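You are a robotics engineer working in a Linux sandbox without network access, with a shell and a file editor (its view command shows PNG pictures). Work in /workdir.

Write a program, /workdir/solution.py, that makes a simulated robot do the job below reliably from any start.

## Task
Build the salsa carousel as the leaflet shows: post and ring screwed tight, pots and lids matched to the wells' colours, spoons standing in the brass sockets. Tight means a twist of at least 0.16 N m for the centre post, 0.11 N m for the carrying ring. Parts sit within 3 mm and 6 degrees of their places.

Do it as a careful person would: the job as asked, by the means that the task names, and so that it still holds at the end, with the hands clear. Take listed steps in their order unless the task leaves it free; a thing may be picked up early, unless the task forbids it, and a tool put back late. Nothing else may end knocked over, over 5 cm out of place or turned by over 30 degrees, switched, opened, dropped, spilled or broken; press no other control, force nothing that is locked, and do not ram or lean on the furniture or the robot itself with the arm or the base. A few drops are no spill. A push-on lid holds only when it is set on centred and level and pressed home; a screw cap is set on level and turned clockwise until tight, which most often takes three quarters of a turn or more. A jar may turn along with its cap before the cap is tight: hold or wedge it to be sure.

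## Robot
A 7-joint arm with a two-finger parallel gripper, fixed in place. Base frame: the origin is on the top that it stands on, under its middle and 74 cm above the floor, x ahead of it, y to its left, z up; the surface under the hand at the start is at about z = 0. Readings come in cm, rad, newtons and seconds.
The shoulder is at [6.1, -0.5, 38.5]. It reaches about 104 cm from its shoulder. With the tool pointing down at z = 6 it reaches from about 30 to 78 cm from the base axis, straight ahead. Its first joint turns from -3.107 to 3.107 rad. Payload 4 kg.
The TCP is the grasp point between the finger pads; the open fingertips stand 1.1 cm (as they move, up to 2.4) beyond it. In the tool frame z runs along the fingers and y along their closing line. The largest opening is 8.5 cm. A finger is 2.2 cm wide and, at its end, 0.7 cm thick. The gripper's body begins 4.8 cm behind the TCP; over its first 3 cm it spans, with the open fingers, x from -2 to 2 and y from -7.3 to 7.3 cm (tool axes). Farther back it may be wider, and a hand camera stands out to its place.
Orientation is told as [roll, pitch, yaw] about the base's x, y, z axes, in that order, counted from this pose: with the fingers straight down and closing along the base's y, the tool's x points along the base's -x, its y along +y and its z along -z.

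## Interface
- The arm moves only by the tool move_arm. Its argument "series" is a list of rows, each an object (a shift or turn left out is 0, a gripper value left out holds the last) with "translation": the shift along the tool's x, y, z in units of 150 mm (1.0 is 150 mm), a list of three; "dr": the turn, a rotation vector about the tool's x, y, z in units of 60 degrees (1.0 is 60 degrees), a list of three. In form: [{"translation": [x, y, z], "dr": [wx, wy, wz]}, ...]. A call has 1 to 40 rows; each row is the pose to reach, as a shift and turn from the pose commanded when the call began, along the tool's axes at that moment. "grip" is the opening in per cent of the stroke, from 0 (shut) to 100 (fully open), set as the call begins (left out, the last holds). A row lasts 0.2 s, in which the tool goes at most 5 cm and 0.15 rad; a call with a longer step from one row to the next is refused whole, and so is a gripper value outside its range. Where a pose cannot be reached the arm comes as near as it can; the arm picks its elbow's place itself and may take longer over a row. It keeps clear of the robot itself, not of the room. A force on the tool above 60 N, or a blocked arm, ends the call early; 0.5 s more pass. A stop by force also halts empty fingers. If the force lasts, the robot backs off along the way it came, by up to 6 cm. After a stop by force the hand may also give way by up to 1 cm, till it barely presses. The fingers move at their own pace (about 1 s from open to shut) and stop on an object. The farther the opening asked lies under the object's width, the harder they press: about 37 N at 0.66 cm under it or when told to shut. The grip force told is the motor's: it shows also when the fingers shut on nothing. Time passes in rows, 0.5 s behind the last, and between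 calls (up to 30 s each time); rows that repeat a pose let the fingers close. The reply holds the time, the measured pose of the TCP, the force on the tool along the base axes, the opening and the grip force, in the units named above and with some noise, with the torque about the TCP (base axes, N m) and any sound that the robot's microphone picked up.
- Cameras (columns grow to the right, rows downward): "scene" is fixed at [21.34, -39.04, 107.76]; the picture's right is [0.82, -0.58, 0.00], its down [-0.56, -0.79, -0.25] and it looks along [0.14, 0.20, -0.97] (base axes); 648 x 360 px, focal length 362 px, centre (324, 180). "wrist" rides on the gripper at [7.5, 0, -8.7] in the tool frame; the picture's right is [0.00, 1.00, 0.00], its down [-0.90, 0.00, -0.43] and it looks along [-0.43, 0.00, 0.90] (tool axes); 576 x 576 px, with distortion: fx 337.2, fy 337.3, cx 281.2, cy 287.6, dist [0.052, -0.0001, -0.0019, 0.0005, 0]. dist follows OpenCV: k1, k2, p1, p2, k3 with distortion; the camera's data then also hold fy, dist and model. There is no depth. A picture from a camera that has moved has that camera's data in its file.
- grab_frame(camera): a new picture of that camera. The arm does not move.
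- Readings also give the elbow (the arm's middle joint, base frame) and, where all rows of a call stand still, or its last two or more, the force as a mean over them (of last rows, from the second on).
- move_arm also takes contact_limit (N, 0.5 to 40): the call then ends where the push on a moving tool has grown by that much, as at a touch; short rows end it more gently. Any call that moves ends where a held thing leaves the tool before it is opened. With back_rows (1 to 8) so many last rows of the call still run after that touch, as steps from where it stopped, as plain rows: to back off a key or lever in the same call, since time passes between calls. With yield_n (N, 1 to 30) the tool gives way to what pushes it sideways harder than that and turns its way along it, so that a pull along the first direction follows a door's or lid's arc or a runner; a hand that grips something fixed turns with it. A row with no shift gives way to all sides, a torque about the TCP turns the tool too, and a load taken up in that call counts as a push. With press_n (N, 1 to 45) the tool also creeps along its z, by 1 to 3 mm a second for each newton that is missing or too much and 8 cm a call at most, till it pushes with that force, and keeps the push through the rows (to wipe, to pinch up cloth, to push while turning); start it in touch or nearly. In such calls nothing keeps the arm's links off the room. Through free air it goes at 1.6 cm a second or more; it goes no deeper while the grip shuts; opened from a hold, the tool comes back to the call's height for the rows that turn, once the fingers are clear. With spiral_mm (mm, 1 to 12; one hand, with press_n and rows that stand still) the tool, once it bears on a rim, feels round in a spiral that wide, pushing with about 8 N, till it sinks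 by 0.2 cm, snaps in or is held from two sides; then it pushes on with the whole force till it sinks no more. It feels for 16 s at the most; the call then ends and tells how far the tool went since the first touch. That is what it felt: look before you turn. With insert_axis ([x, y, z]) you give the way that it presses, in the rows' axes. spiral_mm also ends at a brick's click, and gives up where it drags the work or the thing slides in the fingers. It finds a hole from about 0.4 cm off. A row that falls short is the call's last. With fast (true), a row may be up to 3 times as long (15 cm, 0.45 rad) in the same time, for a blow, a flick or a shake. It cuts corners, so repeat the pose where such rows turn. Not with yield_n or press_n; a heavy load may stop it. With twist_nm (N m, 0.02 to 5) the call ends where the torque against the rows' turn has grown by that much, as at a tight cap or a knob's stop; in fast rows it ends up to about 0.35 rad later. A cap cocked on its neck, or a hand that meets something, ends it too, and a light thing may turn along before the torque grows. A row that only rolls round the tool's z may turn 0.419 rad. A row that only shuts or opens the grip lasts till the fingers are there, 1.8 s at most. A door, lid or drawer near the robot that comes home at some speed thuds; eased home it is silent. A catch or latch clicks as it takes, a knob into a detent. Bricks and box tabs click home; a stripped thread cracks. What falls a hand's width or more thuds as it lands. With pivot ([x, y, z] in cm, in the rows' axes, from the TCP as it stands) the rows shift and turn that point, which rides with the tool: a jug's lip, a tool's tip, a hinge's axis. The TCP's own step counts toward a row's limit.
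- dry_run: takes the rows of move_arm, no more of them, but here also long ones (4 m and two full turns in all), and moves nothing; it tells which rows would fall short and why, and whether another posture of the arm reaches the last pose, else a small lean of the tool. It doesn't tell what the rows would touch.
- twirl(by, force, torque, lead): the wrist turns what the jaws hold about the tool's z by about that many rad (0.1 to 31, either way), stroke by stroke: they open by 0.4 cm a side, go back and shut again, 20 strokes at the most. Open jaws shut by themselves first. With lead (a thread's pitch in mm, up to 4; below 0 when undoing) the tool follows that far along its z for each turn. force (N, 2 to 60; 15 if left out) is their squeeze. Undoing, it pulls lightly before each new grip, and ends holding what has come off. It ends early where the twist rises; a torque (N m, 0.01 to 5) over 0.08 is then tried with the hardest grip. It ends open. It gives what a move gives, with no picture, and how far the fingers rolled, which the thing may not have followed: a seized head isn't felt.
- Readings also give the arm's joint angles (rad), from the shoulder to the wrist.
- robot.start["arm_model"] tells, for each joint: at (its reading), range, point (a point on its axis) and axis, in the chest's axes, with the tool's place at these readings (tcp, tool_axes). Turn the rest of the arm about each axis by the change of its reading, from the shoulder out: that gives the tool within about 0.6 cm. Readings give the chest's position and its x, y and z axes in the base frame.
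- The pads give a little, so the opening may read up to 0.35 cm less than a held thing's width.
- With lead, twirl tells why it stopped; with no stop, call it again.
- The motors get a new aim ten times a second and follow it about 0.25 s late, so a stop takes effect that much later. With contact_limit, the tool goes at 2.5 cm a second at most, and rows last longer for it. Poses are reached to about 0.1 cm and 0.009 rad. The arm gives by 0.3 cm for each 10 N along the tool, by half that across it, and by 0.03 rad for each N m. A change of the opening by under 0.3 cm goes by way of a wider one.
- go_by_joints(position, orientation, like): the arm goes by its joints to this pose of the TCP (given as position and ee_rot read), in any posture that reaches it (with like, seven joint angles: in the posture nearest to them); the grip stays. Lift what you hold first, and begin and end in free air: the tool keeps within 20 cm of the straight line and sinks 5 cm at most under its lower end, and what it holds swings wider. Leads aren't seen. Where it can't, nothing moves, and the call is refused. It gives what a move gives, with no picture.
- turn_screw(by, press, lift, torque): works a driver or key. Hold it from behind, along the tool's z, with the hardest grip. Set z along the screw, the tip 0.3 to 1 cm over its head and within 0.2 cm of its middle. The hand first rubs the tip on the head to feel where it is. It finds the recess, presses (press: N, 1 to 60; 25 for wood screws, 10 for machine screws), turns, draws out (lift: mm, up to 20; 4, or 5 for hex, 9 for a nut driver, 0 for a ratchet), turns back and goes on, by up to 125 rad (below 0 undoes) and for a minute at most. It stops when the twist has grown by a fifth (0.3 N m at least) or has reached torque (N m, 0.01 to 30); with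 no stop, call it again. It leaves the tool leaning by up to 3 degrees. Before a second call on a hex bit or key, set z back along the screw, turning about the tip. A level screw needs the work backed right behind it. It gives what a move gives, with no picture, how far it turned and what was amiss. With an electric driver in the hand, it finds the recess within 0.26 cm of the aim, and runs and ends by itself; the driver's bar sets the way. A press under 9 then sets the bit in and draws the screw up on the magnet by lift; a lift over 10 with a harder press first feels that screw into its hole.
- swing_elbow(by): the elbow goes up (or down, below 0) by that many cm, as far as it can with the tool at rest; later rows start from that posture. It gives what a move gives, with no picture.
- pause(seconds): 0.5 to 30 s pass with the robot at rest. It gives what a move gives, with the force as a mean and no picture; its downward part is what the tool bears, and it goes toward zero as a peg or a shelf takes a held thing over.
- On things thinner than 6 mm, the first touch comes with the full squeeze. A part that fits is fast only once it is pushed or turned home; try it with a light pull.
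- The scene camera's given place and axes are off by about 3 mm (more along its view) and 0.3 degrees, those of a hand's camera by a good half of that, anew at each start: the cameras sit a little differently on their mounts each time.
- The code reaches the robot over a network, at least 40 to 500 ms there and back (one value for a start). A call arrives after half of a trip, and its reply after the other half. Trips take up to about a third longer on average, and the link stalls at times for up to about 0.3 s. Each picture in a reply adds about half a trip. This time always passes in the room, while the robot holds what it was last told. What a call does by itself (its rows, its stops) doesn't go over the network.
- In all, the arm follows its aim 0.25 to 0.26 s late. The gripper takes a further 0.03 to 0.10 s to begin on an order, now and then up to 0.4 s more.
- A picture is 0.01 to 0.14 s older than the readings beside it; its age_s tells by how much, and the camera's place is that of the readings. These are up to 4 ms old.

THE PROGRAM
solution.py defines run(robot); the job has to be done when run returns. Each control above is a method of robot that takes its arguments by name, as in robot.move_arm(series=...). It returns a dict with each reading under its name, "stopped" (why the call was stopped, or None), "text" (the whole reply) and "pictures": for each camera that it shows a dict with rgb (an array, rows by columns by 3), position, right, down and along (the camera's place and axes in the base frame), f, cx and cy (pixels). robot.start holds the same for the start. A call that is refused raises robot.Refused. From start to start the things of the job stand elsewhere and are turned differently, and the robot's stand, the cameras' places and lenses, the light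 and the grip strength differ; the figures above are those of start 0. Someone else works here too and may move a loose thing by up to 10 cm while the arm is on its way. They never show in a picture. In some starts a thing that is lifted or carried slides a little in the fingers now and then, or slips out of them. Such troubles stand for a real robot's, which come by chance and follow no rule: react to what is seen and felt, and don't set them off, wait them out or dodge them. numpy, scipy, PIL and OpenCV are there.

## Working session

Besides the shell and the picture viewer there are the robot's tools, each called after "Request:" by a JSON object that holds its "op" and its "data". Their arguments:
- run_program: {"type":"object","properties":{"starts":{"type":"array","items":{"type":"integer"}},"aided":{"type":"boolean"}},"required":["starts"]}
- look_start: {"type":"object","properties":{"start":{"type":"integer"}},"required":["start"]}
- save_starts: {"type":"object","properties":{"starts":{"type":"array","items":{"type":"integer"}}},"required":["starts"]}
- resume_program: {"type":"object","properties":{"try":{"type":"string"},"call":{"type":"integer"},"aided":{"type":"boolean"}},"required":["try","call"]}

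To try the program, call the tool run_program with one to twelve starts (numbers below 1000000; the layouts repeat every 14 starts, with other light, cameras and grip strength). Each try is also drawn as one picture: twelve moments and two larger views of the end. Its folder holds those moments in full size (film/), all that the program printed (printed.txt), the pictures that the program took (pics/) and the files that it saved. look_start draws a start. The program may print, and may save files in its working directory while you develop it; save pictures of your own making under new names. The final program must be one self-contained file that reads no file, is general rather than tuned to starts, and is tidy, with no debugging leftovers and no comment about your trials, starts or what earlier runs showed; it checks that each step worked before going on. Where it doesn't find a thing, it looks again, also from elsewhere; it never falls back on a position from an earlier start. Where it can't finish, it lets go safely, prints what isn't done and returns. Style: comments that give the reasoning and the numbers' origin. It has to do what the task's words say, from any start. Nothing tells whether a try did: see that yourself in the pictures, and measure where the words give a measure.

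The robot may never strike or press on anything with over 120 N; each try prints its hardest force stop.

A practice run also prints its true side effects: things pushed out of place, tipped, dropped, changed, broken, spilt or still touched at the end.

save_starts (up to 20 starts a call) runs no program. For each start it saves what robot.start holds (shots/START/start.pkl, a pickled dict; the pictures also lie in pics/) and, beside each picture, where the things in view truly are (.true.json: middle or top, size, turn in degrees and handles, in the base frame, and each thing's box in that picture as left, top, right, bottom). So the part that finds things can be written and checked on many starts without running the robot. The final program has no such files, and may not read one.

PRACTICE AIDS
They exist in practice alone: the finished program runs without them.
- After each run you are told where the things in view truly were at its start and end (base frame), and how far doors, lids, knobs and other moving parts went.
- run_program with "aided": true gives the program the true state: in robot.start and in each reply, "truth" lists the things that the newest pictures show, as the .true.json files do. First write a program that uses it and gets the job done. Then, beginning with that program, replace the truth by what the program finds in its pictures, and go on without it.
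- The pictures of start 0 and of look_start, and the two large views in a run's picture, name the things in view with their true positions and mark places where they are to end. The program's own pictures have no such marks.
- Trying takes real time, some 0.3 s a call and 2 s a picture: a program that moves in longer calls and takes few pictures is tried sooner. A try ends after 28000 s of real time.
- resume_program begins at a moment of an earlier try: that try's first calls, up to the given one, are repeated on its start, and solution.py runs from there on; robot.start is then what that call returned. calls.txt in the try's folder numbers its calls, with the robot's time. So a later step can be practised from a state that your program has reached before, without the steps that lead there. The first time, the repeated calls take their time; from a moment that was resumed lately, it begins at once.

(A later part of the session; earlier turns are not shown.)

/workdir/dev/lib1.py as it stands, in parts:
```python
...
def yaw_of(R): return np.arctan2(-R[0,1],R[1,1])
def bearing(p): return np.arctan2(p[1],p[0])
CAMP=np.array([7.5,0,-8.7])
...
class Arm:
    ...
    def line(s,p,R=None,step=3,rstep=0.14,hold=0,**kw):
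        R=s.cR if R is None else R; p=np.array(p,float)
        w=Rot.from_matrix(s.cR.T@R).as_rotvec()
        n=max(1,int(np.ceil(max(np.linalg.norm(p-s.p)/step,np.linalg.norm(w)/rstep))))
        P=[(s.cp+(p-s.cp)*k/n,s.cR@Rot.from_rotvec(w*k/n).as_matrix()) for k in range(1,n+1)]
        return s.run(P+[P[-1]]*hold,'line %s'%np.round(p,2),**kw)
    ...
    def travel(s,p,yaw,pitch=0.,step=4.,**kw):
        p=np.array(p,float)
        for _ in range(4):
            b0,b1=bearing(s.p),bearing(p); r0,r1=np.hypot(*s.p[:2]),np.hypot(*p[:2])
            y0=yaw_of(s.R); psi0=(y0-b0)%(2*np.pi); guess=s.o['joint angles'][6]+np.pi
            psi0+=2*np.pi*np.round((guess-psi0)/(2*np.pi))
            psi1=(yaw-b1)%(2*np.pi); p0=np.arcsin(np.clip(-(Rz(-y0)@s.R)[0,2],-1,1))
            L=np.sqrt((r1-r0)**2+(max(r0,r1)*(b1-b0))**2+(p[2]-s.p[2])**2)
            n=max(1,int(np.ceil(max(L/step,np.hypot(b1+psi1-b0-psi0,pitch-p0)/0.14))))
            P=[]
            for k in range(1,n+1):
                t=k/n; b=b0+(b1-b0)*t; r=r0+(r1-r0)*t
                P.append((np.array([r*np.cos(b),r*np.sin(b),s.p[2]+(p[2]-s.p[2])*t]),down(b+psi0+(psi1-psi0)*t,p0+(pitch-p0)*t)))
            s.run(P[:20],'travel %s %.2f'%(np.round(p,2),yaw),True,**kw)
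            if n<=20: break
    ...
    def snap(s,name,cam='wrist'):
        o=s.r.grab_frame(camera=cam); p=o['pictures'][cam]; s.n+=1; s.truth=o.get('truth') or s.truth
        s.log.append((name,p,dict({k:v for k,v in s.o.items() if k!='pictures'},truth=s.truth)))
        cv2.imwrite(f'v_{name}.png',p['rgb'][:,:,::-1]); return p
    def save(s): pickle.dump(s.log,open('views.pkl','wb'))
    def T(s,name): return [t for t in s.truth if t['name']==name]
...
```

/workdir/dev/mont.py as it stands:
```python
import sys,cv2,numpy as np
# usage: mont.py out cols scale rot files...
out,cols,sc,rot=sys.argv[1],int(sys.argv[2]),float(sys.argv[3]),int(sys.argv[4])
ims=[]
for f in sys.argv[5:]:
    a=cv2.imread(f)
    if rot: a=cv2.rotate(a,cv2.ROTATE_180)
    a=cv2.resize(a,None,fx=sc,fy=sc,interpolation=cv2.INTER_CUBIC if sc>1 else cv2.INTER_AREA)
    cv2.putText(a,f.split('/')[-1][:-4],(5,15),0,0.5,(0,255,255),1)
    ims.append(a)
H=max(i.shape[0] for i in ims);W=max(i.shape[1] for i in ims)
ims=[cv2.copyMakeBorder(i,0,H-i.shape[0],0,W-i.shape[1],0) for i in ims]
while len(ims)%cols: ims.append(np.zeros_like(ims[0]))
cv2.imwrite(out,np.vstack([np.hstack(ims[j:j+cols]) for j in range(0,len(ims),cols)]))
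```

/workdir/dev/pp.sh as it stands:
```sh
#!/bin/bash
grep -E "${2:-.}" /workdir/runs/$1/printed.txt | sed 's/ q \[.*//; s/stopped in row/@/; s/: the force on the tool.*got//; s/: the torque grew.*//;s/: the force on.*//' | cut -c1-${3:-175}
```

```bash
cd /workdir; dev/pp.sh 012_start0 "spin [0-9]|^\[|contact|TRUE|\||grip 0" 150; cd runs/012_start0; python3 ../../dev/mont.py ../../dev/m1.png 4 0.75 1 v_s0_pre.png v_s0_open.png v_s0_held.png v_s0_over.png v_s1_down.png v_s2_done.png v_end0.png v_end1.png ../011_start0/v_pot1_held.png ../011_start0/v_pot1_over.png ../011_start0/v_lid1_held.png ../011_start0/v_lid1_over.png
```

```text
4 line [61.5 -8.2 11. ]{'contact_limit': 4} -> [61.39, -8.08, 10.87] [-0.002, 0.0, 2.812] F [0.0, -0.1, 0.1] T [0.01, -0.01, 0.0] w 3.0 0.1 stop  t 54
7 grip 0.00 -> [61.49, -8.17, 11.01] [0.0, 0.0, 2.812] F [0.4, -0.4, 0.6] T [-0.06, 0.03, -0.03] w 0.77 36.4 stop  t 548.5 
   TRUE salsa spoon [61.5, -8.2, 18.9] -19.0 1 [13.5, 24.3]
   TRUE salsa spoon [67.2, -10.1, 6.0] -20.0 0 [0.6, 11.4]
   TRUE salsa spoon [72.8, -12.1, 6.0] -20.0 0 [0.6, 11.4]
   TRUE spoon block [67.2, -10.1, 1.5] -20.0 0 [0.0, 3.0]
15 line [39.09  0.72 18.2 ]{'contact_limit': 4} -> [39.01, 0.73, 18.23] [0.0, -0.004, -0.435] F [-0.2, -0.2, 0.7] T [-0.03, 0.0, -0.01] w 0.79 36.7 st
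19 line [39.09  0.72 13.  ]{'contact_limit': 3} -> [39.16, 0.82, 16.95] [0.002, 0.004, -0.435] F [0.0, -0.2, 0.2] T [0.02, 0.0, 0.02] w 0.79 36.8 stop
   TRUE salsa spoon [39.1, 0.7, 12.0] 155.0 1 [6.6, 17.4]
   TRUE salsa spoon [67.2, -10.1, 6.0] -20.0 0 [0.6, 11.4]
   TRUE salsa spoon [72.8, -12.1, 6.0] -20.0 0 [0.6, 11.4]
22 line [39.09  0.72 22.  ]{'contact_limit': 3} -> [39.07, 0.8, 22.04] [0.002, 0.004, -0.435] F [-0.3, -0.4, 0.9] T [0.02, 0.04, 0.0] w 1.97 0.1 stop 
   TRUE salsa spoon [39.1, 0.8, 9.6] 148.0 0 [4.2, 15.0]
   TRUE salsa spoon [67.2, -10.1, 6.0] -20.0 0 [0.6, 11.4]
   TRUE salsa spoon [72.8, -12.1, 6.0] -20.0 0 [0.6, 11.4]
[('turntabl', -85.0, 2.8), ('centre p', -39.0, 6.5), ('carrying', 125.0, 15.0)]
29 line [ 67.1 -10.2  11. ]{'contact_limit': 4} -> [67.27, -10.21, 11.12] [0.005, 0.002, 2.812] F [0.0, -0.5, 0.2] T [0.01, -0.02, 0.02] w 2.94 0.0 st
33 grip 0.00 -> [67.18, -10.29, 11.09] [-0.003, 0.005, 2.812] F [0.0, -0.8, 0.4] T [-0.01, -0.02, -0.03] w 0.77 36.5 stop  t 589.1 
   TRUE salsa spoon [39.1, 0.8, 9.6] 148.0 0 [4.2, 15.0]
   TRUE salsa spoon [67.2, -10.1, 19.0] -19.0 1 [13.6, 24.4]
   TRUE salsa spoon [72.6, -12.1, 6.0] -20.0 0 [0.6, 11.4]
   TRUE spoon block [67.0, -10.0, 1.5] -20.0 0 [0.0, 3.0]
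40 line [28.73 -6.54 18.2 ]{'contact_limit': 4} -> [28.7, -6.47, 18.31] [0.002, 0.002, 1.652] F [-0.5, 0.2, 0.7] T [0.02, 0.02, 0.02] w 0.77 36.2 stop
44 line [28.73 -6.54 13.  ]{'contact_limit': 3} -> [28.64, -6.62, 17.01] [-0.001, -0.004, 1.661] F [-0.4, 0.1, 0.4] T [-0.01, 0.02, -0.01] w 0.77 37.2
   TRUE salsa spoon [39.1, 0.8, 9.6] 148.0 0 [4.2, 15.0]
   TRUE salsa spoon [28.7, -6.5, 11.9] -85.0 1 [6.5, 17.4]
   TRUE salsa spoon [72.6, -12.1, 6.0] -20.0 0 [0.6, 11.4]
47 line [28.73 -6.54 22.  ]{'contact_limit': 3} -> [28.66, -6.48, 22.12] [-0.001, -0.004, 1.661] F [0.7, 0.6, 0.0] T [0.03, -0.01, -0.02] w 2.02 0.0 s
   TRUE salsa spoon [39.2, 0.8, 9.6] 148.0 0 [4.2, 15.0]
   TRUE salsa spoon [28.7, -6.5, 9.6] -85.0 0 [4.2, 15.0]
   TRUE salsa spoon [72.6, -12.1, 6.0] -20.0 0 [0.6, 11.4]
[('turntabl', -85.0, 2.8), ('centre p', -39.0, 6.5), ('carrying', 125.0, 15.0)]
53 line [ 72.8 -12.1  11. ]{'contact_limit': 4} -> [72.85, -12.02, 10.89] [-0.002, -0.002, 2.807] F [-0.4, -0.6, 0.1] T [-0.02, -0.02, 0.02] w 2.97 0.
57 grip 0.00 -> [72.84, -12.19, 10.96] [0.0, -0.002, 2.815] F [-0.2, -0.1, 0.4] T [-0.01, 0.02, -0.01] w 0.75 36.7 stop  t 623.6 
   TRUE salsa spoon [39.2, 0.8, 9.6] 148.0 0 [4.2, 15.0]
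   TRUE salsa spoon [28.7, -6.5, 9.6] -85.0 0 [4.2, 15.0]
   TRUE salsa spoon [72.8, -12.1, 19.1] -19.0 1 [13.7, 24.5]
   TRUE spoon block [67.0, -10.0, 1.5] -19.0 0 [0.0, 3.0]
64 line [ 40.19 -11.88  18.2 ]{'contact_limit': 4} -> [40.16, -11.94, 18.32] [0.003, 0.002, -2.531] F [0.9, 0.3, 0.4] T [-0.02, 0.01, -0.01] w 0.81 36
68 line [ 40.19 -11.88  13.  ]{'contact_limit': 3} -> [40.26, -11.83, 16.91] [0.005, 0.003, -2.531] F [1.0, 0.1, 0.1] T [-0.01, -0.06, -0.01] w 0.81 3
   TRUE salsa spoon [39.1, 0.9, 9.6] 148.0 1 [4.2, 15.0]
   TRUE salsa spoon [28.6, -6.4, 9.6] -85.0 1 [4.2, 15.0]
   TRUE salsa spoon [40.1, -11.9, 12.0] 35.0 1 [6.6, 17.4]
71 line [ 40.19 -11.88  22.  ]{'contact_limit': 3} -> [40.2, -11.88, 22.05] [0.005, 0.002, -2.533] F [-0.4, 0.0, 0.5] T [-0.01, 0.04, -0.02] w 1.96 0.
   TRUE salsa spoon [39.2, 0.8, 9.6] 148.0 0 [4.2, 15.0]
   TRUE salsa spoon [28.7, -6.5, 9.6] -85.0 0 [4.2, 15.0]
   TRUE salsa spoon [40.2, -12.0, 9.6] 34.0 0 [4.2, 15.0]
[('turntabl', -85.0, 2.8), ('centre p', -39.0, 6.5), ('carrying', 125.0, 15.0)]
```

View /workdir/dev/m1.png

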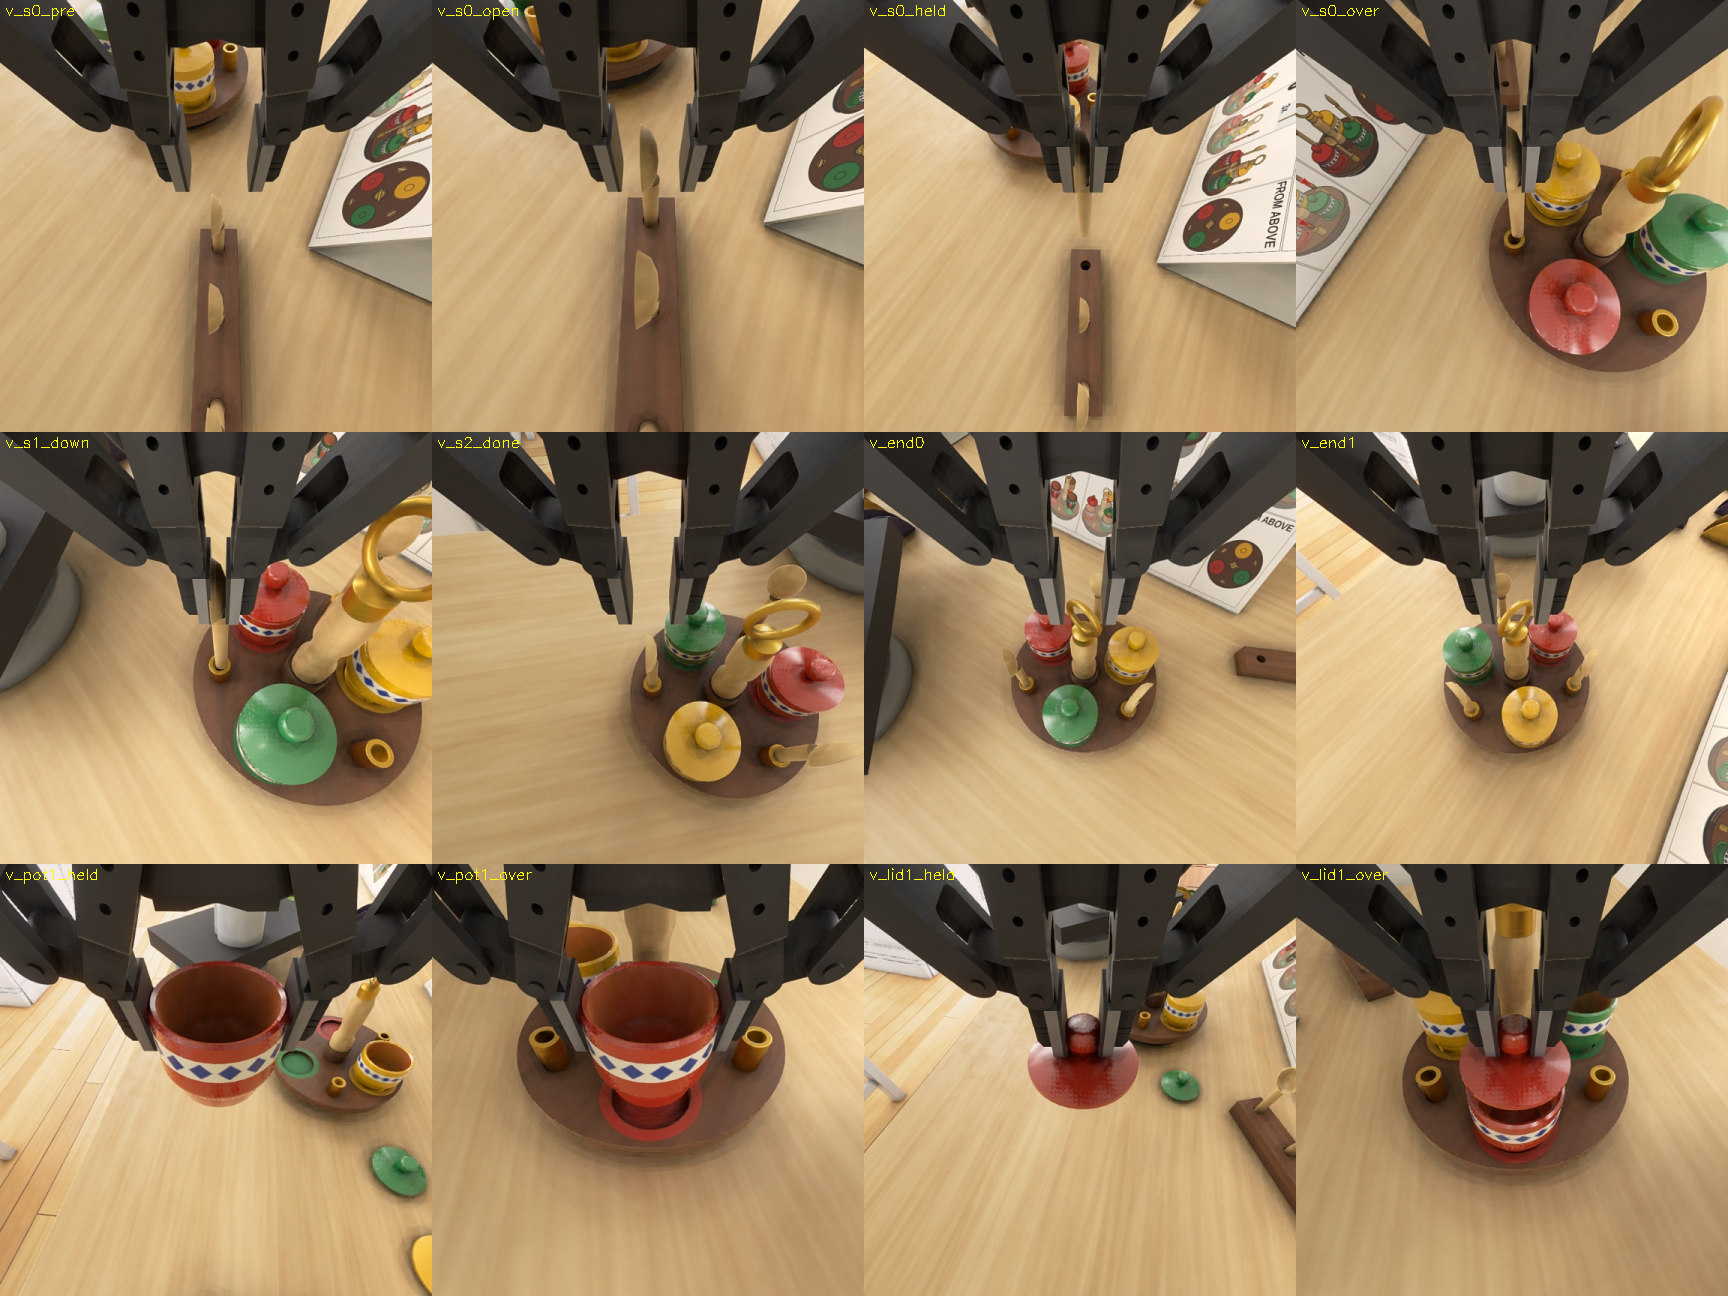

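```bash
cd /workdir; sed -i 's/^def bearing(p): return np.arctan2(p\[1\],p\[0\])/def bearing(p): return np.arctan2(p[1],p[0]-6)/; s/r0,r1=np.hypot(\*s.p\[:2\]),np.hypot(\*p\[:2\])/r0,r1=np.hypot(s.p[0]-6,s.p[1]),np.hypot(p[0]-6,p[1])/; s/np.array(\[r\*np.cos(b),r/np.array([6+r*np.cos(b),r/' dev/lib1.py; cat dev/lib1.py > solution.py; cat >> solution.py <<'E'
def run(robot):
    a=Arm(robot)
    try: main(a)
    finally: a.save()
def at(c,z): return np.array([c[0],c[1],z])
def main(a):
    s=a.r.start['pictures']['scene']; aim=s['position']-s['along']*s['position'][2]/s['along'][2]
    b0=bearing(aim)
    a.line(at(a.p,36))
    for k,d in enumerate((-0.6,0,0.6,1.2)):
        b=b0+d
        a.travel([6+42*np.cos(b),42*np.sin(b),34],b+np.pi,0.35); a.snap(f'sv{k}')
    F=np.array(a.T('carousel foot')[0]['centre'][:2])
    for k,(psi,z,pit) in enumerate(((0.9,26,0.),(np.pi,17,0),(2*np.pi-0.9,22,0))):
        y=bearing(F)+psi
        a.travel(at(F,z),y,pit); a.snap(f'cal{k}')
E
```

```text
(no output)
```

Request:
{"op": "run_program", "data": {"starts": [0,1,2,4,5,6,8,9,10,13,17,21], "aided": true}}

```text
start 0: the program ran to its end; ended at 29 s after 16 calls; force stops 0; side effects: none; picture: runs/013_start0/film.png
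truly, at the start (base frame, cm): carousel foot middle [36.0, -5.9, 3.9], turned -35.0 degrees; bearing ring middle [42.1, 13.6, 0.5], turned 63.0 degrees; turntable middle [24.0, 18.0, 1.9], turned -42.0 degrees; salsa pot middle [39.2, -31.3, 2.6], turned 49.0 degrees; pot lid middle [56.7, -33.5, 1.7], turned 63.0 degrees; salsa spoon middle [61.5, -8.2, 6.0], turned -19.0 degrees; salsa pot middle [49.7, -40.5, 2.6], turned 15.0 degrees; pot lid middle [51.9, -12.6, 1.7], turned 27.0 degrees; salsa spoon middle [67.1, -10.2, 6.0], turned -19.0 degrees; salsa pot middle [46.3, -21.2, 2.6], turned 41.0 degrees; pot lid middle [59.9, -18.5, 1.7], turned 50.0 degrees; salsa spoon middle [72.8, -12.1, 6.0], turned -19.0 degrees; centre post middle [45.9, 6.9, 4.8], turned 49.0 degrees; carrying ring middle [52.4, 1.5, 2.7], turned -74.0 degrees; spoon block middle [67.1, -10.2, 1.5], turned -19.0 degrees; salsa carousel leaflet middle [55.4, 22.5, 13.3], turned -45.0 degrees
truly, at the end (base frame, cm): carousel foot middle [36.0, -5.9, 3.9], turned -35.0 degrees; bearing ring middle [42.1, 13.6, 0.5], turned 63.0 degrees; turntable middle [24.0, 18.0, 1.9], turned -42.0 degrees; salsa pot middle [39.2, -31.3, 2.6], turned 49.0 degrees; pot lid middle [56.7, -33.5, 1.7], turned 63.0 degrees; salsa spoon middle [61.5, -8.2, 6.0], turned -19.0 degrees; salsa pot middle [49.7, -40.5, 2.6], turned 15.0 degrees; pot lid middle [51.9, -12.6, 1.7], turned 27.0 degrees; salsa spoon middle [67.1, -10.2, 6.0], turned -19.0 degrees; salsa pot middle [46.3, -21.2, 2.6], turned 41.0 degrees; pot lid middle [59.9, -18.5, 1.7], turned 50.0 degrees; salsa spoon middle [72.8, -12.1, 6.0], turned -19.0 degrees; centre post middle [45.9, 6.9, 4.8], turned 49.0 degrees; carrying ring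 middle [52.4, 1.5, 2.7], turned -74.0 degrees; salsa carousel leaflet middle [55.4, 22.5, 13.3], turned -45.0 degrees; spoon block middle [67.1, -10.2, 1.5], turned -19.0 degrees
1 line [ 52.53 -14.03  36.  ] -> [52.34, -14.03, 35.95] [-0.002, -0.002, 0.0] F [-0.7, -1.1, -0.1] T [0.04, -0.01, 0.0] w 8.53 0.1 stop  t 1.2 
2 travel [ 25.94 -36.97  34.  ] 2.07 -> [26.12, -36.91, 33.92] [0.001, 0.352, 2.067] F [0.5, 0.8, 0.8] T [-0.09, 0.0, -0.02] w 8.53 0.0 stop  t 5.1 q [-0.813, 0.117, 0.29, 2.04, -0.066, 0.637, 0.066]
4 travel [ 43.33 -19.25  34.  ] 2.67 -> [43.57, -19.2, 34.04] [-0.002, 0.347, 2.667] F [0.2, -0.1, -0.7] T [-0.05, 0.0, 0.0] w 8.53 0.1 stop  t 7.6 q [-0.456, 0.126, 0.024, 2.019, -0.009, 0.649, 0.01]
6 travel [47.68  5.19 34.  ] 3.27 -> [47.63, 5.23, 33.96] [0.0, 0.354, -3.018] F [-0.1, 0.1, 0.6] T [-0.01, -0.01, -0.01] w 8.53 0.0 stop  t 10.6 q [-0.096, 0.127, -0.241, 2.028, 0.058, 0.635, -0.054]
8 travel [37.47 27.82 34.  ] 3.87 -> [37.55, 27.92, 34.07] [0.0, 0.346, -2.419] F [-0.3, -0.4, -0.2] T [0.02, 0.0, 0.02] w 8.53 0.1 stop  t 12.9 q [0.281, 0.155, -0.497, 2.007, 0.141, 0.658, -0.134]
10 travel [36.  -5.9 26. ] 0.71 -> [37.97, -2.42, 27.0] [0.0, 0.047, 1.12] F [0.4, 0.0, -0.2] T [0.02, 0.0, 0.03] w 8.53 0.1 stop  t 18.6 q [0.086, 0.23, 0.148, 2.096, 0.014, 0.836, -1.972]
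11 travel [36.  -5.9 26. ] 0.71 -> [35.93, -5.95, 26.02] [0.001, 0.002, 0.7] F [-0.8, 0.3, -0.1] T [-0.01, 0.01, -0.02] w 8.53 0.0 stop  t 19.8 q [0.014, 0.208, 0.253, 2.173, -0.073, 0.77, -2.155]
13 travel [36.  -5.9 17. ] 2.95 -> [36.0, -5.93, 16.99] [-0.005, -0.002, 2.948] F [0.9, -0.1, -0.4] T [0.02, -0.01, -0.01] w 8.53 0.2 stop  t 24.1 q [-0.421, 0.459, -0.281, 2.276, 0.279, 0.442, -0.281]
15 travel [36.  -5.9 22. ] 5.19 -> [35.99, -6.01, 22.02] [0.004, 0.002, -1.096] F [-0.8, -1.0, -0.4] T [0.01, -0.01, 0.0] w 8.53 0.0 stop  t 28.3 q [-0.977, 0.525, -1.045, 2.203, 0.667, 0.771, 1.531]

start 1: the program ran to its end; ended at 36 s after 17 calls; force stops 0; side effects: none; picture: runs/013_start1/film.png
truly, at the start (base frame, cm): carousel foot middle [29.5, 24.9, 3.9], turned -1.0 degrees; bearing ring middle [20.2, 39.5, 0.5], turned 80.0 degrees; turntable middle [4.2, 32.6, 1.9], turned 6.0 degrees; salsa pot middle [55.7, 18.6, 2.6], turned 74.0 degrees; pot lid middle [64.8, 29.2, 1.7], turned 92.0 degrees; salsa spoon middle [45.1, 36.8, 6.0], turned 3.0 degrees; salsa pot middle [66.1, 15.9, 2.6], turned 88.0 degrees; pot lid middle [44.6, 29.1, 1.7], turned 98.0 degrees; salsa spoon middle [51.1, 37.1, 6.0], turned 3.0 degrees; salsa pot middle [44.6, 19.0, 2.6], turned 53.0 degrees; pot lid middle [56.3, 28.4, 1.7], turned 80.0 degrees; salsa spoon middle [57.1, 37.4, 6.0], turned 3.0 degrees; centre post middle [30.1, 41.4, 4.8], turned 66.0 degrees; carrying ring middle [38.1, 42.3, 2.7], turned 5.0 degrees; salsa carousel leaflet middle [32.5, 55.6, 13.3], turned 2.0 degrees; spoon block middle [51.1, 37.1, 1.5], turned 3.0 degrees
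truly, at the end (base frame, cm): carousel foot middle [29.5, 24.9, 3.9], turned -1.0 degrees; bearing ring middle [20.2, 39.5, 0.5], turned 80.0 degrees; turntable middle [4.2, 32.6, 1.9], turned 6.0 degrees; salsa pot middle [55.7, 18.6, 2.6], turned 74.0 degrees; pot lid middle [64.8, 29.2, 1.7], turned 92.0 degrees; salsa spoon middle [45.1, 36.8, 6.0], turned 3.0 degrees; salsa pot middle [66.1, 15.9, 2.6], turned 88.0 degrees; pot lid middle [44.6, 29.1, 1.7], turned 98.0 degrees; salsa spoon middle [51.1, 37.1, 6.0], turned 3.0 degrees; salsa pot middle [44.6, 19.0, 2.6], turned 53.0 degrees; pot lid middle [56.3, 28.4, 1.7], turned 80.0 degrees; salsa spoon middle [57.1, 37.4, 6.0], turned 3.0 degrees; centre post middle [30.1, 41.4, 4.8], turned 66.0 degrees; carrying ring middle [38.1, 42.3, 2.7], turned 5.0 degrees; spoon block middle [51.1, 37.1, 1.5], turned 3.0 degrees; salsa carousel leaflet middle [32.5, 55.6, 13.3], turned 2.0 degrees
1 line [35.41 37.96 36.  ] -> [35.39, 38.05, 36.02] [0.0, 0.0, 0.0] F [-0.8, 0.0, -0.7] T [0.01, 0.03, -0.01] w 8.53 0.0 stop  t 0.9 
2 travel [47.67 -5.25 34.  ] 3.02 -> [48.98, 2.16, 34.42] [-0.002, 0.295, -2.723] F [1.1, -0.6, 0.7] T [0.02, 0.04, 0.04] w 8.53 0.0 stop  t 5.8 q [0.377, 0.188, 0.506, 1.929, -0.333, 0.817, 0.73]
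3 travel [47.67 -5.25 34.  ] 3.02 -> [47.61, -5.45, 34.12] [0.002, 0.347, 3.018] F [0.3, 0.4, 0.6] T [-0.06, -0.01, 0.01] w 8.53 0.0 stop  t 7.5 q [0.501, 0.127, 0.716, 2.044, -0.175, 0.66, 0.19]
5 travel [43.36 19.19 34.  ] 3.62 -> [43.51, 18.94, 34.12] [0.0, 0.353, -2.67] F [-0.9, -0.1, -0.4] T [-0.03, 0.01, 0.04] w 8.53 0.1 stop  t 11.0 q [0.817, 0.115, 0.394, 2.039, -0.094, 0.646, 0.105]
7 travel [26.   36.93 34.  ] 4.22 -> [26.15, 36.57, 34.0] [0.004, 0.351, -2.065] F [0.3, -0.1, 0.2] T [0.02, -0.02, 0.04] w 8.53 0.1 stop  t 13.9 q [1.133, 0.112, 0.077, 2.039, -0.017, 0.641, 0.03]
9 travel [ 1.65 41.77 34.  ] 4.82 -> [1.61, 42.03, 33.98] [-0.003, 0.346, -1.468] F [0.6, -0.3, -0.1] T [0.04, 0.0, -0.01] w 8.53 0.0 stop  t 17.5 q [1.534, 0.134, -0.15, 2.014, 0.031, 0.649, -0.028]
11 travel [29.5 24.9 26. ] 1.71 -> [27.21, 28.34, 26.75] [0.002, 0.045, 2.121] F [-0.4, -0.5, -0.1] T [-0.01, -0.01, 0.0] w 8.53 0.1 stop  t 23.6 q [1.306, 0.314, 0.438, 2.011, -0.117, 0.866, -1.829]
12 travel [29.5 24.9 26. ] 1.71 -> [29.71, 24.99, 25.96] [0.002, -0.004, 1.712] F [0.7, 0.0, 0.7] T [0.06, 0.02, 0.01] w 8.53 0.1 stop  t 25.1 q [1.227, 0.305, 0.529, 2.07, -0.215, 0.817, -1.998]
14 travel [29.5 24.9 17. ] 3.96 -> [29.41, 24.91, 16.98] [-0.003, -0.002, -2.326] F [-0.6, 0.0, -0.2] T [-0.03, 0.04, -0.03] w 8.53 0.1 stop  t 29.9 q [0.719, 0.489, -0.12, 2.169, 0.112, 0.489, -0.106]
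16 travel [29.5 24.9 22. ] 6.20 -> [29.38, 24.93, 22.07] [-0.002, -0.002, -0.085] F [0.4, 0.6, 0.1] T [-0.01, 0.0, -0.01] w 8.53 0.0 stop  t 34.8 q [0.199, 0.508, -0.838, 2.098, 0.553, 0.768, 1.667]

start 2: the program ran to its end; ended at 32 s after 17 calls; force stops 0; side effects: none; picture: runs/013_start2/film.png
truly, at the start (base frame, cm): carousel foot middle [31.6, 23.9, 3.9], turned -6.0 degrees; bearing ring middle [19.7, 40.9, 0.5], turned 88.0 degrees; turntable middle [4.3, 30.2, 1.9], turned -8.0 degrees; salsa pot middle [49.9, 9.3, 2.6], turned 93.0 degrees; pot lid middle [68.7, 28.6, 1.7], turned 118.0 degrees; salsa spoon middle [47.7, 37.8, 6.0], turned 8.0 degrees; salsa pot middle [61.5, 10.4, 2.6], turned 69.0 degrees; pot lid middle [45.9, 28.0, 1.7], turned 93.0 degrees; salsa spoon middle [53.6, 38.6, 6.0], turned 8.0 degrees; salsa pot middle [35.1, 7.3, 2.6], turned 117.0 degrees; pot lid middle [46.3, 19.3, 1.7], turned 81.0 degrees; salsa spoon middle [59.6, 39.5, 6.0], turned 8.0 degrees; centre post middle [28.6, 39.4, 4.8], turned 117.0 degrees; carrying ring middle [40.9, 39.9, 2.7], turned 1.0 degrees; salsa carousel leaflet middle [34.6, 55.5, 13.3], turned 1.0 degrees; taco shell middle [-17.0, 39.5, 3.1], turned 0.0 degrees
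truly, at the end (base frame, cm): carousel foot middle [31.6, 23.9, 3.9], turned -6.0 degrees; bearing ring middle [19.7, 40.9, 0.5], turned 88.0 degrees; turntable middle [4.3, 30.2, 1.9], turned -8.0 degrees; salsa pot middle [49.9, 9.3, 2.6], turned 93.0 degrees; pot lid middle [68.7, 28.6, 1.7], turned 118.0 degrees; salsa spoon middle [47.7, 37.8, 6.0], turned 8.0 degrees; salsa pot middle [61.5, 10.4, 2.6], turned 69.0 degrees; pot lid middle [45.9, 28.0, 1.7], turned 93.0 degrees; salsa spoon middle [53.6, 38.6, 6.0], turned 8.0 degrees; salsa pot middle [35.1, 7.3, 2.6], turned 117.0 degrees; pot lid middle [46.3, 19.3, 1.7], turned 81.0 degrees; salsa spoon middle [59.6, 39.5, 6.0], turned 8.0 degrees; centre post middle [28.6, 39.4, 4.8], turned 117.0 degrees; carrying ring middle [40.9, 39.9, 2.7], turned 1.0 degrees; spoon block middle [53.6, 38.6, 1.5], turned 8.0 degrees; salsa carousel leaflet middle [34.6, 55.5, 13.3], turned 1.0 degrees
1 line [17.   44.96 36.  ] -> [16.88, 45.15, 35.84] [0.002, 0.0, 0.002] F [-0.2, 0.0, -0.6] T [0.02, -0.02, 0.01] w 8.51 0.3 stop  t 1.1 
2 travel [47.87 -3.36 34.  ] 3.06 -> [48.14, 6.23, 34.65] [-0.005, 0.29, -2.69] F [0.8, -0.9, -1.6] T [0.06, 0.01, 0.01] w 8.51 0.0 stop  t 5.8 q [0.574, 0.178, 0.604, 1.941, -0.321, 0.819, 0.654]
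3 travel [47.87 -3.36 34.  ] 3.06 -> [48.04, -3.48, 34.16] [0.002, 0.349, 3.063] F [1.0, -1.4, 0.3] T [0.04, -0.01, -0.02] w 8.51 0.0 stop  t 7.3 q [0.574, 0.134, 0.749, 2.039, -0.19, 0.661, 0.206]
5 travel [42.45 20.87 34.  ] 3.66 -> [42.44, 20.76, 34.11] [0.006, 0.351, -2.618] F [0.5, 0.2, 0.5] T [-0.04, 0.01, 0.02] w 8.51 0.1 stop  t 9.8 q [0.958, 0.115, 0.492, 2.042, -0.108, 0.648, 0.117]
7 travel [24.3 37.8 34. ] 4.26 -> [24.4, 37.82, 34.03] [0.003, 0.349, -2.023] F [-0.6, -0.1, 0.3] T [0.02, -0.01, 0.01] w 8.51 0.0 stop  t 12.5 q [1.354, 0.119, 0.264, 2.033, -0.058, 0.644, 0.061]
9 travel [-0.24 41.53 34.  ] 4.86 -> [-0.26, 41.27, 33.83] [0.002, 0.354, -1.423] F [-1.2, -0.5, 0.1] T [0.05, -0.02, 0.0] w 8.51 0.2 stop  t 15.2 q [1.651, 0.117, -0.075, 2.04, 0.019, 0.63, -0.017]
11 travel [31.6 23.9 26. ] 1.65 -> [27.98, 28.59, 27.32] [0.0, 0.059, 2.185] F [-0.4, 0.6, 0.5] T [-0.04, 0.02, 0.02] w 8.51 0.1 stop  t 20.7 q [1.3, 0.318, 0.435, 1.981, -0.096, 0.89, -1.78]
12 travel [31.6 23.9 26. ] 1.65 -> [31.7, 23.98, 26.01] [0.0, 0.002, 1.647] F [1.5, -0.4, 0.0] T [0.0, 0.02, 0.0] w 8.51 0.0 stop  t 22.3 q [1.183, 0.323, 0.555, 2.049, -0.227, 0.831, -1.993]
14 travel [31.6 23.9 17. ] 3.89 -> [31.65, 24.02, 16.9] [0.002, -0.004, -2.388] F [-1.0, 1.1, -0.2] T [-0.01, -0.01, 0.02] w 8.51 0.0 stop  t 26.8 q [0.675, 0.504, -0.099, 2.138, 0.103, 0.508, -0.098]
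16 travel [31.6 23.9 22. ] 6.13 -> [31.64, 24.0, 22.02] [0.0, 0.0, -0.145] F [0.9, -0.7, 0.3] T [0.03, 0.08, 0.03] w 8.51 0.1 stop  t 31.1 q [0.166, 0.513, -0.796, 2.07, 0.529, 0.77, 1.707]

start 4: the program ran to its end; ended at 34 s after 17 calls; force stops 0; side effects: none; picture: runs/013_start4/film.png
truly, at the start (base frame, cm): carousel foot middle [30.2, 26.6, 3.9], turned 17.0 degrees; bearing ring middle [19.1, 41.1, 0.5], turned 83.0 degrees; turntable middle [4.9, 27.8, 1.9], turned 2.0 degrees; salsa pot middle [55.5, 18.3, 2.6], turned 61.0 degrees; pot lid middle [65.5, 35.0, 1.7], turned 70.0 degrees; salsa spoon middle [45.8, 38.1, 6.0], turned 8.0 degrees; salsa pot middle [65.4, 21.0, 2.6], turned 95.0 degrees; pot lid middle [46.0, 27.9, 1.7], turned 83.0 degrees; salsa spoon middle [51.8, 39.0, 6.0], turned 8.0 degrees; salsa pot middle [45.6, 19.2, 2.6], turned 76.0 degrees; pot lid middle [54.3, 30.7, 1.7], turned 87.0 degrees; salsa spoon middle [57.7, 39.9, 6.0], turned 8.0 degrees; centre post middle [29.6, 41.6, 4.8], turned 97.0 degrees; carrying ring middle [37.0, 40.7, 2.7], turned -7.0 degrees
truly, at the end (base frame, cm): carousel foot middle [30.2, 26.6, 3.9], turned 17.0 degrees; bearing ring middle [19.1, 41.1, 0.5], turned 83.0 degrees; turntable middle [4.9, 27.8, 1.9], turned 2.0 degrees; salsa pot middle [55.5, 18.3, 2.6], turned 61.0 degrees; pot lid middle [65.5, 35.0, 1.7], turned 70.0 degrees; salsa spoon middle [45.8, 38.1, 6.0], turned 8.0 degrees; salsa pot middle [65.4, 21.0, 2.6], turned 95.0 degrees; pot lid middle [46.0, 27.9, 1.7], turned 83.0 degrees; salsa spoon middle [51.8, 39.0, 6.0], turned 8.0 degrees; salsa pot middle [45.6, 19.2, 2.6], turned 76.0 degrees; pot lid middle [54.3,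 30.7, 1.7], turned 87.0 degrees; salsa spoon middle [57.7, 39.9, 6.0], turned 8.0 degrees; centre post middle [29.6, 41.6, 4.8], turned 97.0 degrees; carrying ring middle [37.0, 40.7, 2.7], turned -7.0 degrees; salsa carousel leaflet middle [28.8, 56.3, 13.3], turned 2.0 degrees; spoon block middle [51.8, 39.0, 1.5], turned 8.0 degrees
1 line [54.37  0.52 36.  ] -> [54.38, 0.47, 36.02] [0.001, -0.004, 0.0] F [1.3, 0.0, 0.2] T [-0.02, 0.01, -0.03] w 8.54 0.1 stop  t 1.1 
2 travel [47.99  1.03 34.  ] 3.17 -> [48.82, 0.9, 34.24] [-0.002, 0.304, -2.712] F [0.4, -0.3, 0.3] T [0.04, 0.0, 0.02] w 8.54 0.0 stop  t 6.0 q [-0.449, 0.208, -0.426, 1.916, -0.077, 0.766, 0.52]
3 travel [47.99  1.03 34.  ] 3.17 -> [48.03, 1.06, 34.05] [0.0, 0.351, -3.117] F [0.3, -0.1, 0.3] T [0.04, 0.02, 0.05] w 8.54 0.0 stop  t 7.7 q [-0.206, 0.131, -0.253, 2.021, 0.065, 0.644, -0.061]
5 travel [40.07 24.56 34.  ] 3.77 -> [40.15, 24.57, 34.01] [0.002, 0.352, -2.517] F [0.3, -0.1, -0.2] T [0.06, 0.02, 0.03] w 8.54 0.1 stop  t 10.6 q [0.171, 0.152, -0.508, 2.014, 0.147, 0.648, -0.138]
7 travel [20.26 39.51 34.  ] 4.37 -> [20.19, 39.54, 34.03] [0.002, 0.344, -1.916] F [-0.4, 0.4, 0.7] T [-0.01, 0.01, 0.01] w 8.54 0.1 stop  t 13.6 q [0.579, 0.185, -0.742, 2.004, 0.241, 0.668, -0.23]
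9 travel [-4.54 40.66 34.  ] 4.97 -> [-4.49, 40.66, 33.94] [0.007, 0.353, -1.314] F [-0.3, 0.7, -1.0] T [-0.03, 0.01, 0.0] w 8.54 0.1 stop  t 16.5 q [1.028, 0.222, -0.934, 2.009, 0.353, 0.674, -0.333]
11 travel [30.2 26.6 26. ] 1.73 -> [26.03, 31.0, 27.28] [0.0, 0.056, 2.267] F [-0.3, 0.3, 0.4] T [-0.01, 0.01, -0.01] w 8.54 0.0 stop  t 21.9 q [0.911, 0.332, -0.164, 1.941, 0.134, 0.897, -2.026]
12 travel [30.2 26.6 26. ] 1.73 -> [30.21, 26.6, 26.05] [0.003, 0.0, 1.732] F [-0.1, 0.2, 0.6] T [-0.02, -0.03, 0.0] w 8.54 0.0 stop  t 23.6 q [0.805, 0.318, -0.03, 2.005, 0.009, 0.822, -2.248]
14 travel [30.2 26.6 17. ] 3.97 -> [30.17, 26.62, 16.92] [-0.002, -0.005, -2.306] F [0.7, 0.0, 0.2] T [0.0, 0.04, 0.0] w 8.54 0.1 stop  t 28.4 q [0.442, 0.583, -0.536, 2.098, 0.52, 0.597, -0.51]
16 travel [30.2 26.6 22. ] 6.22 -> [30.16, 26.61, 21.92] [0.005, 0.0, -0.066] F [-0.3, 0.1, -0.5] T [0.0, 0.02, 0.01] w 8.54 0.0 stop  t 33.1 q [0.033, 0.768, -1.236, 2.046, 0.888, 1.005, 1.346]

start 5: the program ran to its end; ended at 31 s after 17 calls; force stops 0; side effects: none; picture: runs/013_start5/film.png
truly, at the start (base frame, cm): carousel foot middle [29.0, 24.6, 3.9], turned 3.0 degrees; bearing ring middle [19.5, 41.3, 0.5], turned 85.0 degrees; turntable middle [4.2, 29.6, 1.9], turned 7.0 degrees; salsa pot middle [50.8, 6.9, 2.6], turned 99.0 degrees; pot lid middle [69.0, 29.4, 1.7], turned 79.0 degrees; salsa spoon middle [52.2, 37.9, 6.0], turned 17.0 degrees; salsa pot middle [54.4, 20.5, 2.6], turned 104.0 degrees; pot lid middle [42.6, 23.1, 1.7], turned 88.0 degrees; salsa spoon middle [58.0, 39.7, 6.0], turned 17.0 degrees; salsa pot middle [36.7, 10.0, 2.6], turned 80.0 degrees; pot lid middle [52.1, 29.6, 1.7], turned 109.0 degrees; salsa spoon middle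 [63.7, 41.4, 6.0], turned 17.0 degrees; centre post middle [26.2, 38.2, 4.8], turned 59.0 degrees; carrying ring middle [45.8, 37.8, 2.7], turned -21.0 degrees; spoon block middle [58.0, 39.7, 1.5], turned 17.0 degrees
truly, at the end (base frame, cm): carousel foot middle [29.0, 24.6, 3.9], turned 3.0 degrees; bearing ring middle [19.5, 41.3, 0.5], turned 85.0 degrees; turntable middle [4.2, 29.6, 1.9], turned 7.0 degrees; salsa pot middle [50.8, 6.9, 2.6], turned 99.0 degrees; pot lid middle [69.0, 29.4, 1.7], turned 79.0 degrees; salsa spoon middle [52.2, 37.9, 6.0], turned 17.0 degrees; salsa pot middle [54.4, 20.5, 2.6], turned 104.0 degrees; pot lid middle [42.6, 23.1, 1.7], turned 88.0 degrees; salsa spoon middle [58.0, 39.7, 6.0], turned 17.0 degrees; salsa pot middle [36.7, 10.0, 2.6], turned 80.0 degrees; pot lid middle [52.1, 29.6, 1.7], turned 109.0 degrees; salsa spoon middle [63.7, 41.4, 6.0], turned 17.0 degrees; centre post middle [26.2, 38.2, 4.8], turned 59.0 degrees; carrying ring middle [45.8, 37.8, 2.7], turned -21.0 degrees; salsa carousel leaflet middle [23.7, 55.7, 13.3], turned 0.0 degrees; spoon block middle [58.0, 39.7, 1.5], turned 17.0 degrees
1 line [48.42 24.57 36.  ] -> [48.5, 24.66, 36.02] [0.002, 0.0, 0.0] F [0.4, -0.1, -0.4] T [0.0, -0.02, 0.02] w 8.53 0.0 stop  t 0.8 
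2 travel [46.54 10.99 34.  ] 3.41 -> [46.68, 11.67, 34.21] [-0.003, 0.335, -2.744] F [-0.2, 0.7, 0.4] T [0.05, 0.03, -0.01] w 8.53 0.0 stop  t 5.5 q [0.297, 0.133, 0.07, 2.002, -0.108, 0.681, 0.241]
3 travel [46.54 10.99 34.  ] 3.41 -> [46.53, 11.01, 34.1] [0.002, 0.356, -2.875] F [-0.4, -0.2, 0.3] T [0.05, -0.01, 0.0] w 8.53 0.1 stop  t 6.3 q [0.443, 0.112, 0.202, 2.039, -0.049, 0.637, 0.054]
5 travel [33.25 31.96 34.  ] 4.01 -> [33.21, 32.05, 33.83] [0.002, 0.347, -2.279] F [0.4, -1.3, 0.7] T [0.0, 0.02, -0.02] w 8.53 0.0 stop  t 8.7 q [0.777, 0.129, -0.099, 2.025, 0.03, 0.641, -0.033]
7 travel [10.44 41.76 34.  ] 4.61 -> [10.42, 41.61, 33.94] [-0.004, 0.349, -1.675] F [-0.3, -0.4, 0.3] T [0.01, -0.02, -0.02] w 8.53 0.1 stop  t 11.1 q [1.101, 0.138, -0.396, 2.023, 0.094, 0.644, -0.086]
9 travel [-13.91  36.98  34.  ] 5.21 -> [-13.83, 36.94, 34.09] [-0.002, 0.347, -1.077] F [-0.2, 0.8, 0.6] T [0.01, 0.0, 0.01] w 8.53 0.1 stop  t 15.3 q [1.042, 0.368, -1.299, 2.0, 0.621, 0.771, -0.592]
11 travel [29.  24.6 26. ] 1.72 -> [21.8, 31.67, 27.83] [0.0, 0.08, 2.522] F [0.4, 0.0, 0.2] T [-0.01, 0.01, 0.01] w 8.53 0.2 stop  t 20.2 q [0.84, 0.316, -0.421, 1.974, 0.258, 0.916, -2.025]
12 travel [29.  24.6 26. ] 1.72 -> [29.02, 24.51, 25.91] [0.004, 0.0, 1.714] F [0.5, 0.0, 0.7] T [0.0, 0.02, 0.03] w 8.53 0.0 stop  t 22.0 q [0.607, 0.288, -0.251, 2.07, 0.096, 0.796, -2.342]
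14 travel [29.  24.6 17. ] 3.96 -> [28.97, 24.67, 17.07] [0.003, -0.004, -2.32] F [1.3, 0.0, 0.2] T [0.0, 0.01, -0.02] w 8.53 0.1 stop  t 26.3 q [0.323, 0.588, -0.681, 2.168, 0.663, 0.607, -0.667]
16 travel [29.  24.6 22. ] 6.20 -> [29.04, 24.59, 22.02] [-0.002, -0.002, -0.075] F [-0.4, -0.2, -0.2] T [0.03, 0.03, -0.05] w 8.53 0.1 stop  t 30.3 q [-0.04, 0.834, -1.375, 2.108, 0.969, 1.086, 1.229]

start 6: the program ran to its end; ended at 31 s after 17 calls; force stops 0; side effects: none; picture: runs/013_start6/film.png
truly, at the start (base frame, cm): carousel foot middle [30.5, 23.5, 3.9], turned 3.0 degrees; bearing ring middle [19.6, 37.5, 0.5], turned 112.0 degrees; turntable middle [3.0, 28.2, 1.9], turned 0.0 degrees; salsa pot middle [55.2, 14.0, 2.6], turned 65.0 degrees; pot lid middle [68.4, 31.5, 1.7], turned 88.0 degrees; salsa spoon middle [48.3, 38.0, 6.0], turned 10.0 degrees; salsa pot middle [65.5, 20.5, 2.6], turned 74.0 degrees; pot lid middle [45.8, 22.1, 1.7], turned 93.0 degrees; salsa spoon middle [54.2, 39.0, 6.0], turned 10.0 degrees; salsa pot middle [33.5, 9.4, 2.6], turned 105.0 degrees; pot lid middle [55.4, 27.5, 1.7], turned 90.0 degrees; salsa spoon middle [60.2, 40.1, 6.0], turned 10.0 degrees; centre post middle [18.2, 26.9, 4.8], turned 85.0 degrees; carrying ring middle [39.3, 36.2, 2.7], turned -27.0 degrees
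truly, at the end (base frame, cm): carousel foot middle [30.5, 23.5, 3.9], turned 3.0 degrees; bearing ring middle [19.6, 37.5, 0.5], turned 112.0 degrees; turntable middle [3.0, 28.2, 1.9], turned 0.0 degrees; salsa pot middle [55.2, 14.0, 2.6], turned 65.0 degrees; pot lid middle [68.4, 31.5, 1.7], turned 88.0 degrees; salsa spoon middle [48.3, 38.0, 6.0], turned 10.0 degrees; salsa pot middle [65.5, 20.5, 2.6], turned 74.0 degrees; pot lid middle [45.8, 22.1, 1.7], turned 93.0 degrees; salsa spoon middle [54.2, 39.0, 6.0], turned 10.0 degrees; salsa pot middle [33.5, 9.4, 2.6], turned 105.0 degrees; pot lid middle [55.4, 27.5, 1.7], turned 90.0 degrees; salsa spoon middle [60.2, 40.1, 6.0], turned 10.0 degrees; centre post middle [18.2, 26.9, 4.8], turned 85.0 degrees; carrying ring middle [39.3, 36.2, 2.7], turned -27.0 degrees; spoon block middle [54.2, 39.0, 1.5], turned 10.0 degrees; salsa carousel leaflet middle [39.7, 55.3, 13.3], turned -1.0 degrees
1 line [54.33  4.34 36.  ] -> [54.32, 4.33, 36.01] [0.0, -0.002, 0.0] F [1.0, 0.0, 0.3] T [-0.01, 0.01, 0.01] w 8.52 0.1 stop  t 0.9 
2 travel [47.48  6.6  34.  ] 3.30 -> [48.16, 6.42, 34.17] [0.0, 0.318, -2.714] F [0.1, 0.0, -0.4] T [-0.03, 0.02, 0.0] w 8.52 0.1 stop  t 5.8 q [-0.401, 0.201, -0.552, 1.95, 0.016, 0.717, 0.293]
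3 travel [47.48  6.6  34.  ] 3.30 -> [47.44, 6.57, 33.92] [-0.004, 0.354, -2.986] F [0.0, -0.1, -0.4] T [0.03, 0.03, 0.0] w 8.52 0.1 stop  t 6.9 q [-0.271, 0.147, -0.473, 2.023, 0.124, 0.639, -0.117]
5 travel [36.51 28.86 34.  ] 3.90 -> [36.56, 28.77, 34.03] [0.007, 0.349, -2.379] F [0.8, -0.4, -1.0] T [0.0, -0.03, -0.01] w 8.52 0.1 stop  t 9.6 q [0.143, 0.176, -0.7, 2.009, 0.223, 0.66, -0.208]
7 travel [14.88 41.05 34.  ] 4.50 -> [14.78, 41.17, 34.12] [0.005, 0.345, -1.778] F [-0.7, -1.0, -0.4] T [0.03, 0.02, 0.01] w 8.52 0.0 stop  t 12.2 q [0.597, 0.216, -0.895, 1.997, 0.326, 0.684, -0.311]
9 travel [-9.85 38.9  34.  ] 5.10 -> [-9.98, 38.9, 33.98] [0.003, 0.351, -1.183] F [-0.2, 0.0, 0.7] T [0.01, 0.03, 0.03] w 8.52 0.1 stop  t 14.7 q [1.073, 0.265, -1.068, 2.004, 0.442, 0.696, -0.424]
11 travel [30.5 23.5 26. ] 1.66 -> [25.11, 30.01, 27.55] [0.005, 0.065, 2.344] F [-0.6, -0.3, -0.2] T [0.03, -0.02, -0.01] w 8.52 0.1 stop  t 19.9 q [0.892, 0.305, -0.201, 1.972, 0.152, 0.901, -1.981]
12 travel [30.5 23.5 26. ] 1.66 -> [30.55, 23.51, 25.97] [0.002, -0.003, 1.661] F [0.6, -0.6, 0.4] T [0.02, -0.05, -0.01] w 8.52 0.1 stop  t 21.8 q [0.738, 0.279, -0.023, 2.068, 0.003, 0.794, -2.243]
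14 travel [30.5 23.5 17. ] 3.91 -> [30.51, 23.5, 16.94] [-0.002, -0.004, -2.374] F [-0.4, -0.4, 0.5] T [0.04, -0.06, -0.03] w 8.52 0.0 stop  t 26.3 q [0.361, 0.553, -0.538, 2.164, 0.531, 0.557, -0.527]
16 travel [30.5 23.5 22. ] 6.15 -> [30.54, 23.49, 21.95] [0.004, 0.0, -0.131] F [-0.7, -0.4, -0.8] T [0.01, -0.02, -0.03] w 8.52 0.0 stop  t 30.7 q [-0.07, 0.745, -1.262, 2.103, 0.887, 0.984, 1.325]

start 8: the program ran to its end; ended at 29 s after 17 calls; force stops 0; side effects: none; picture: runs/013_start8/film.png
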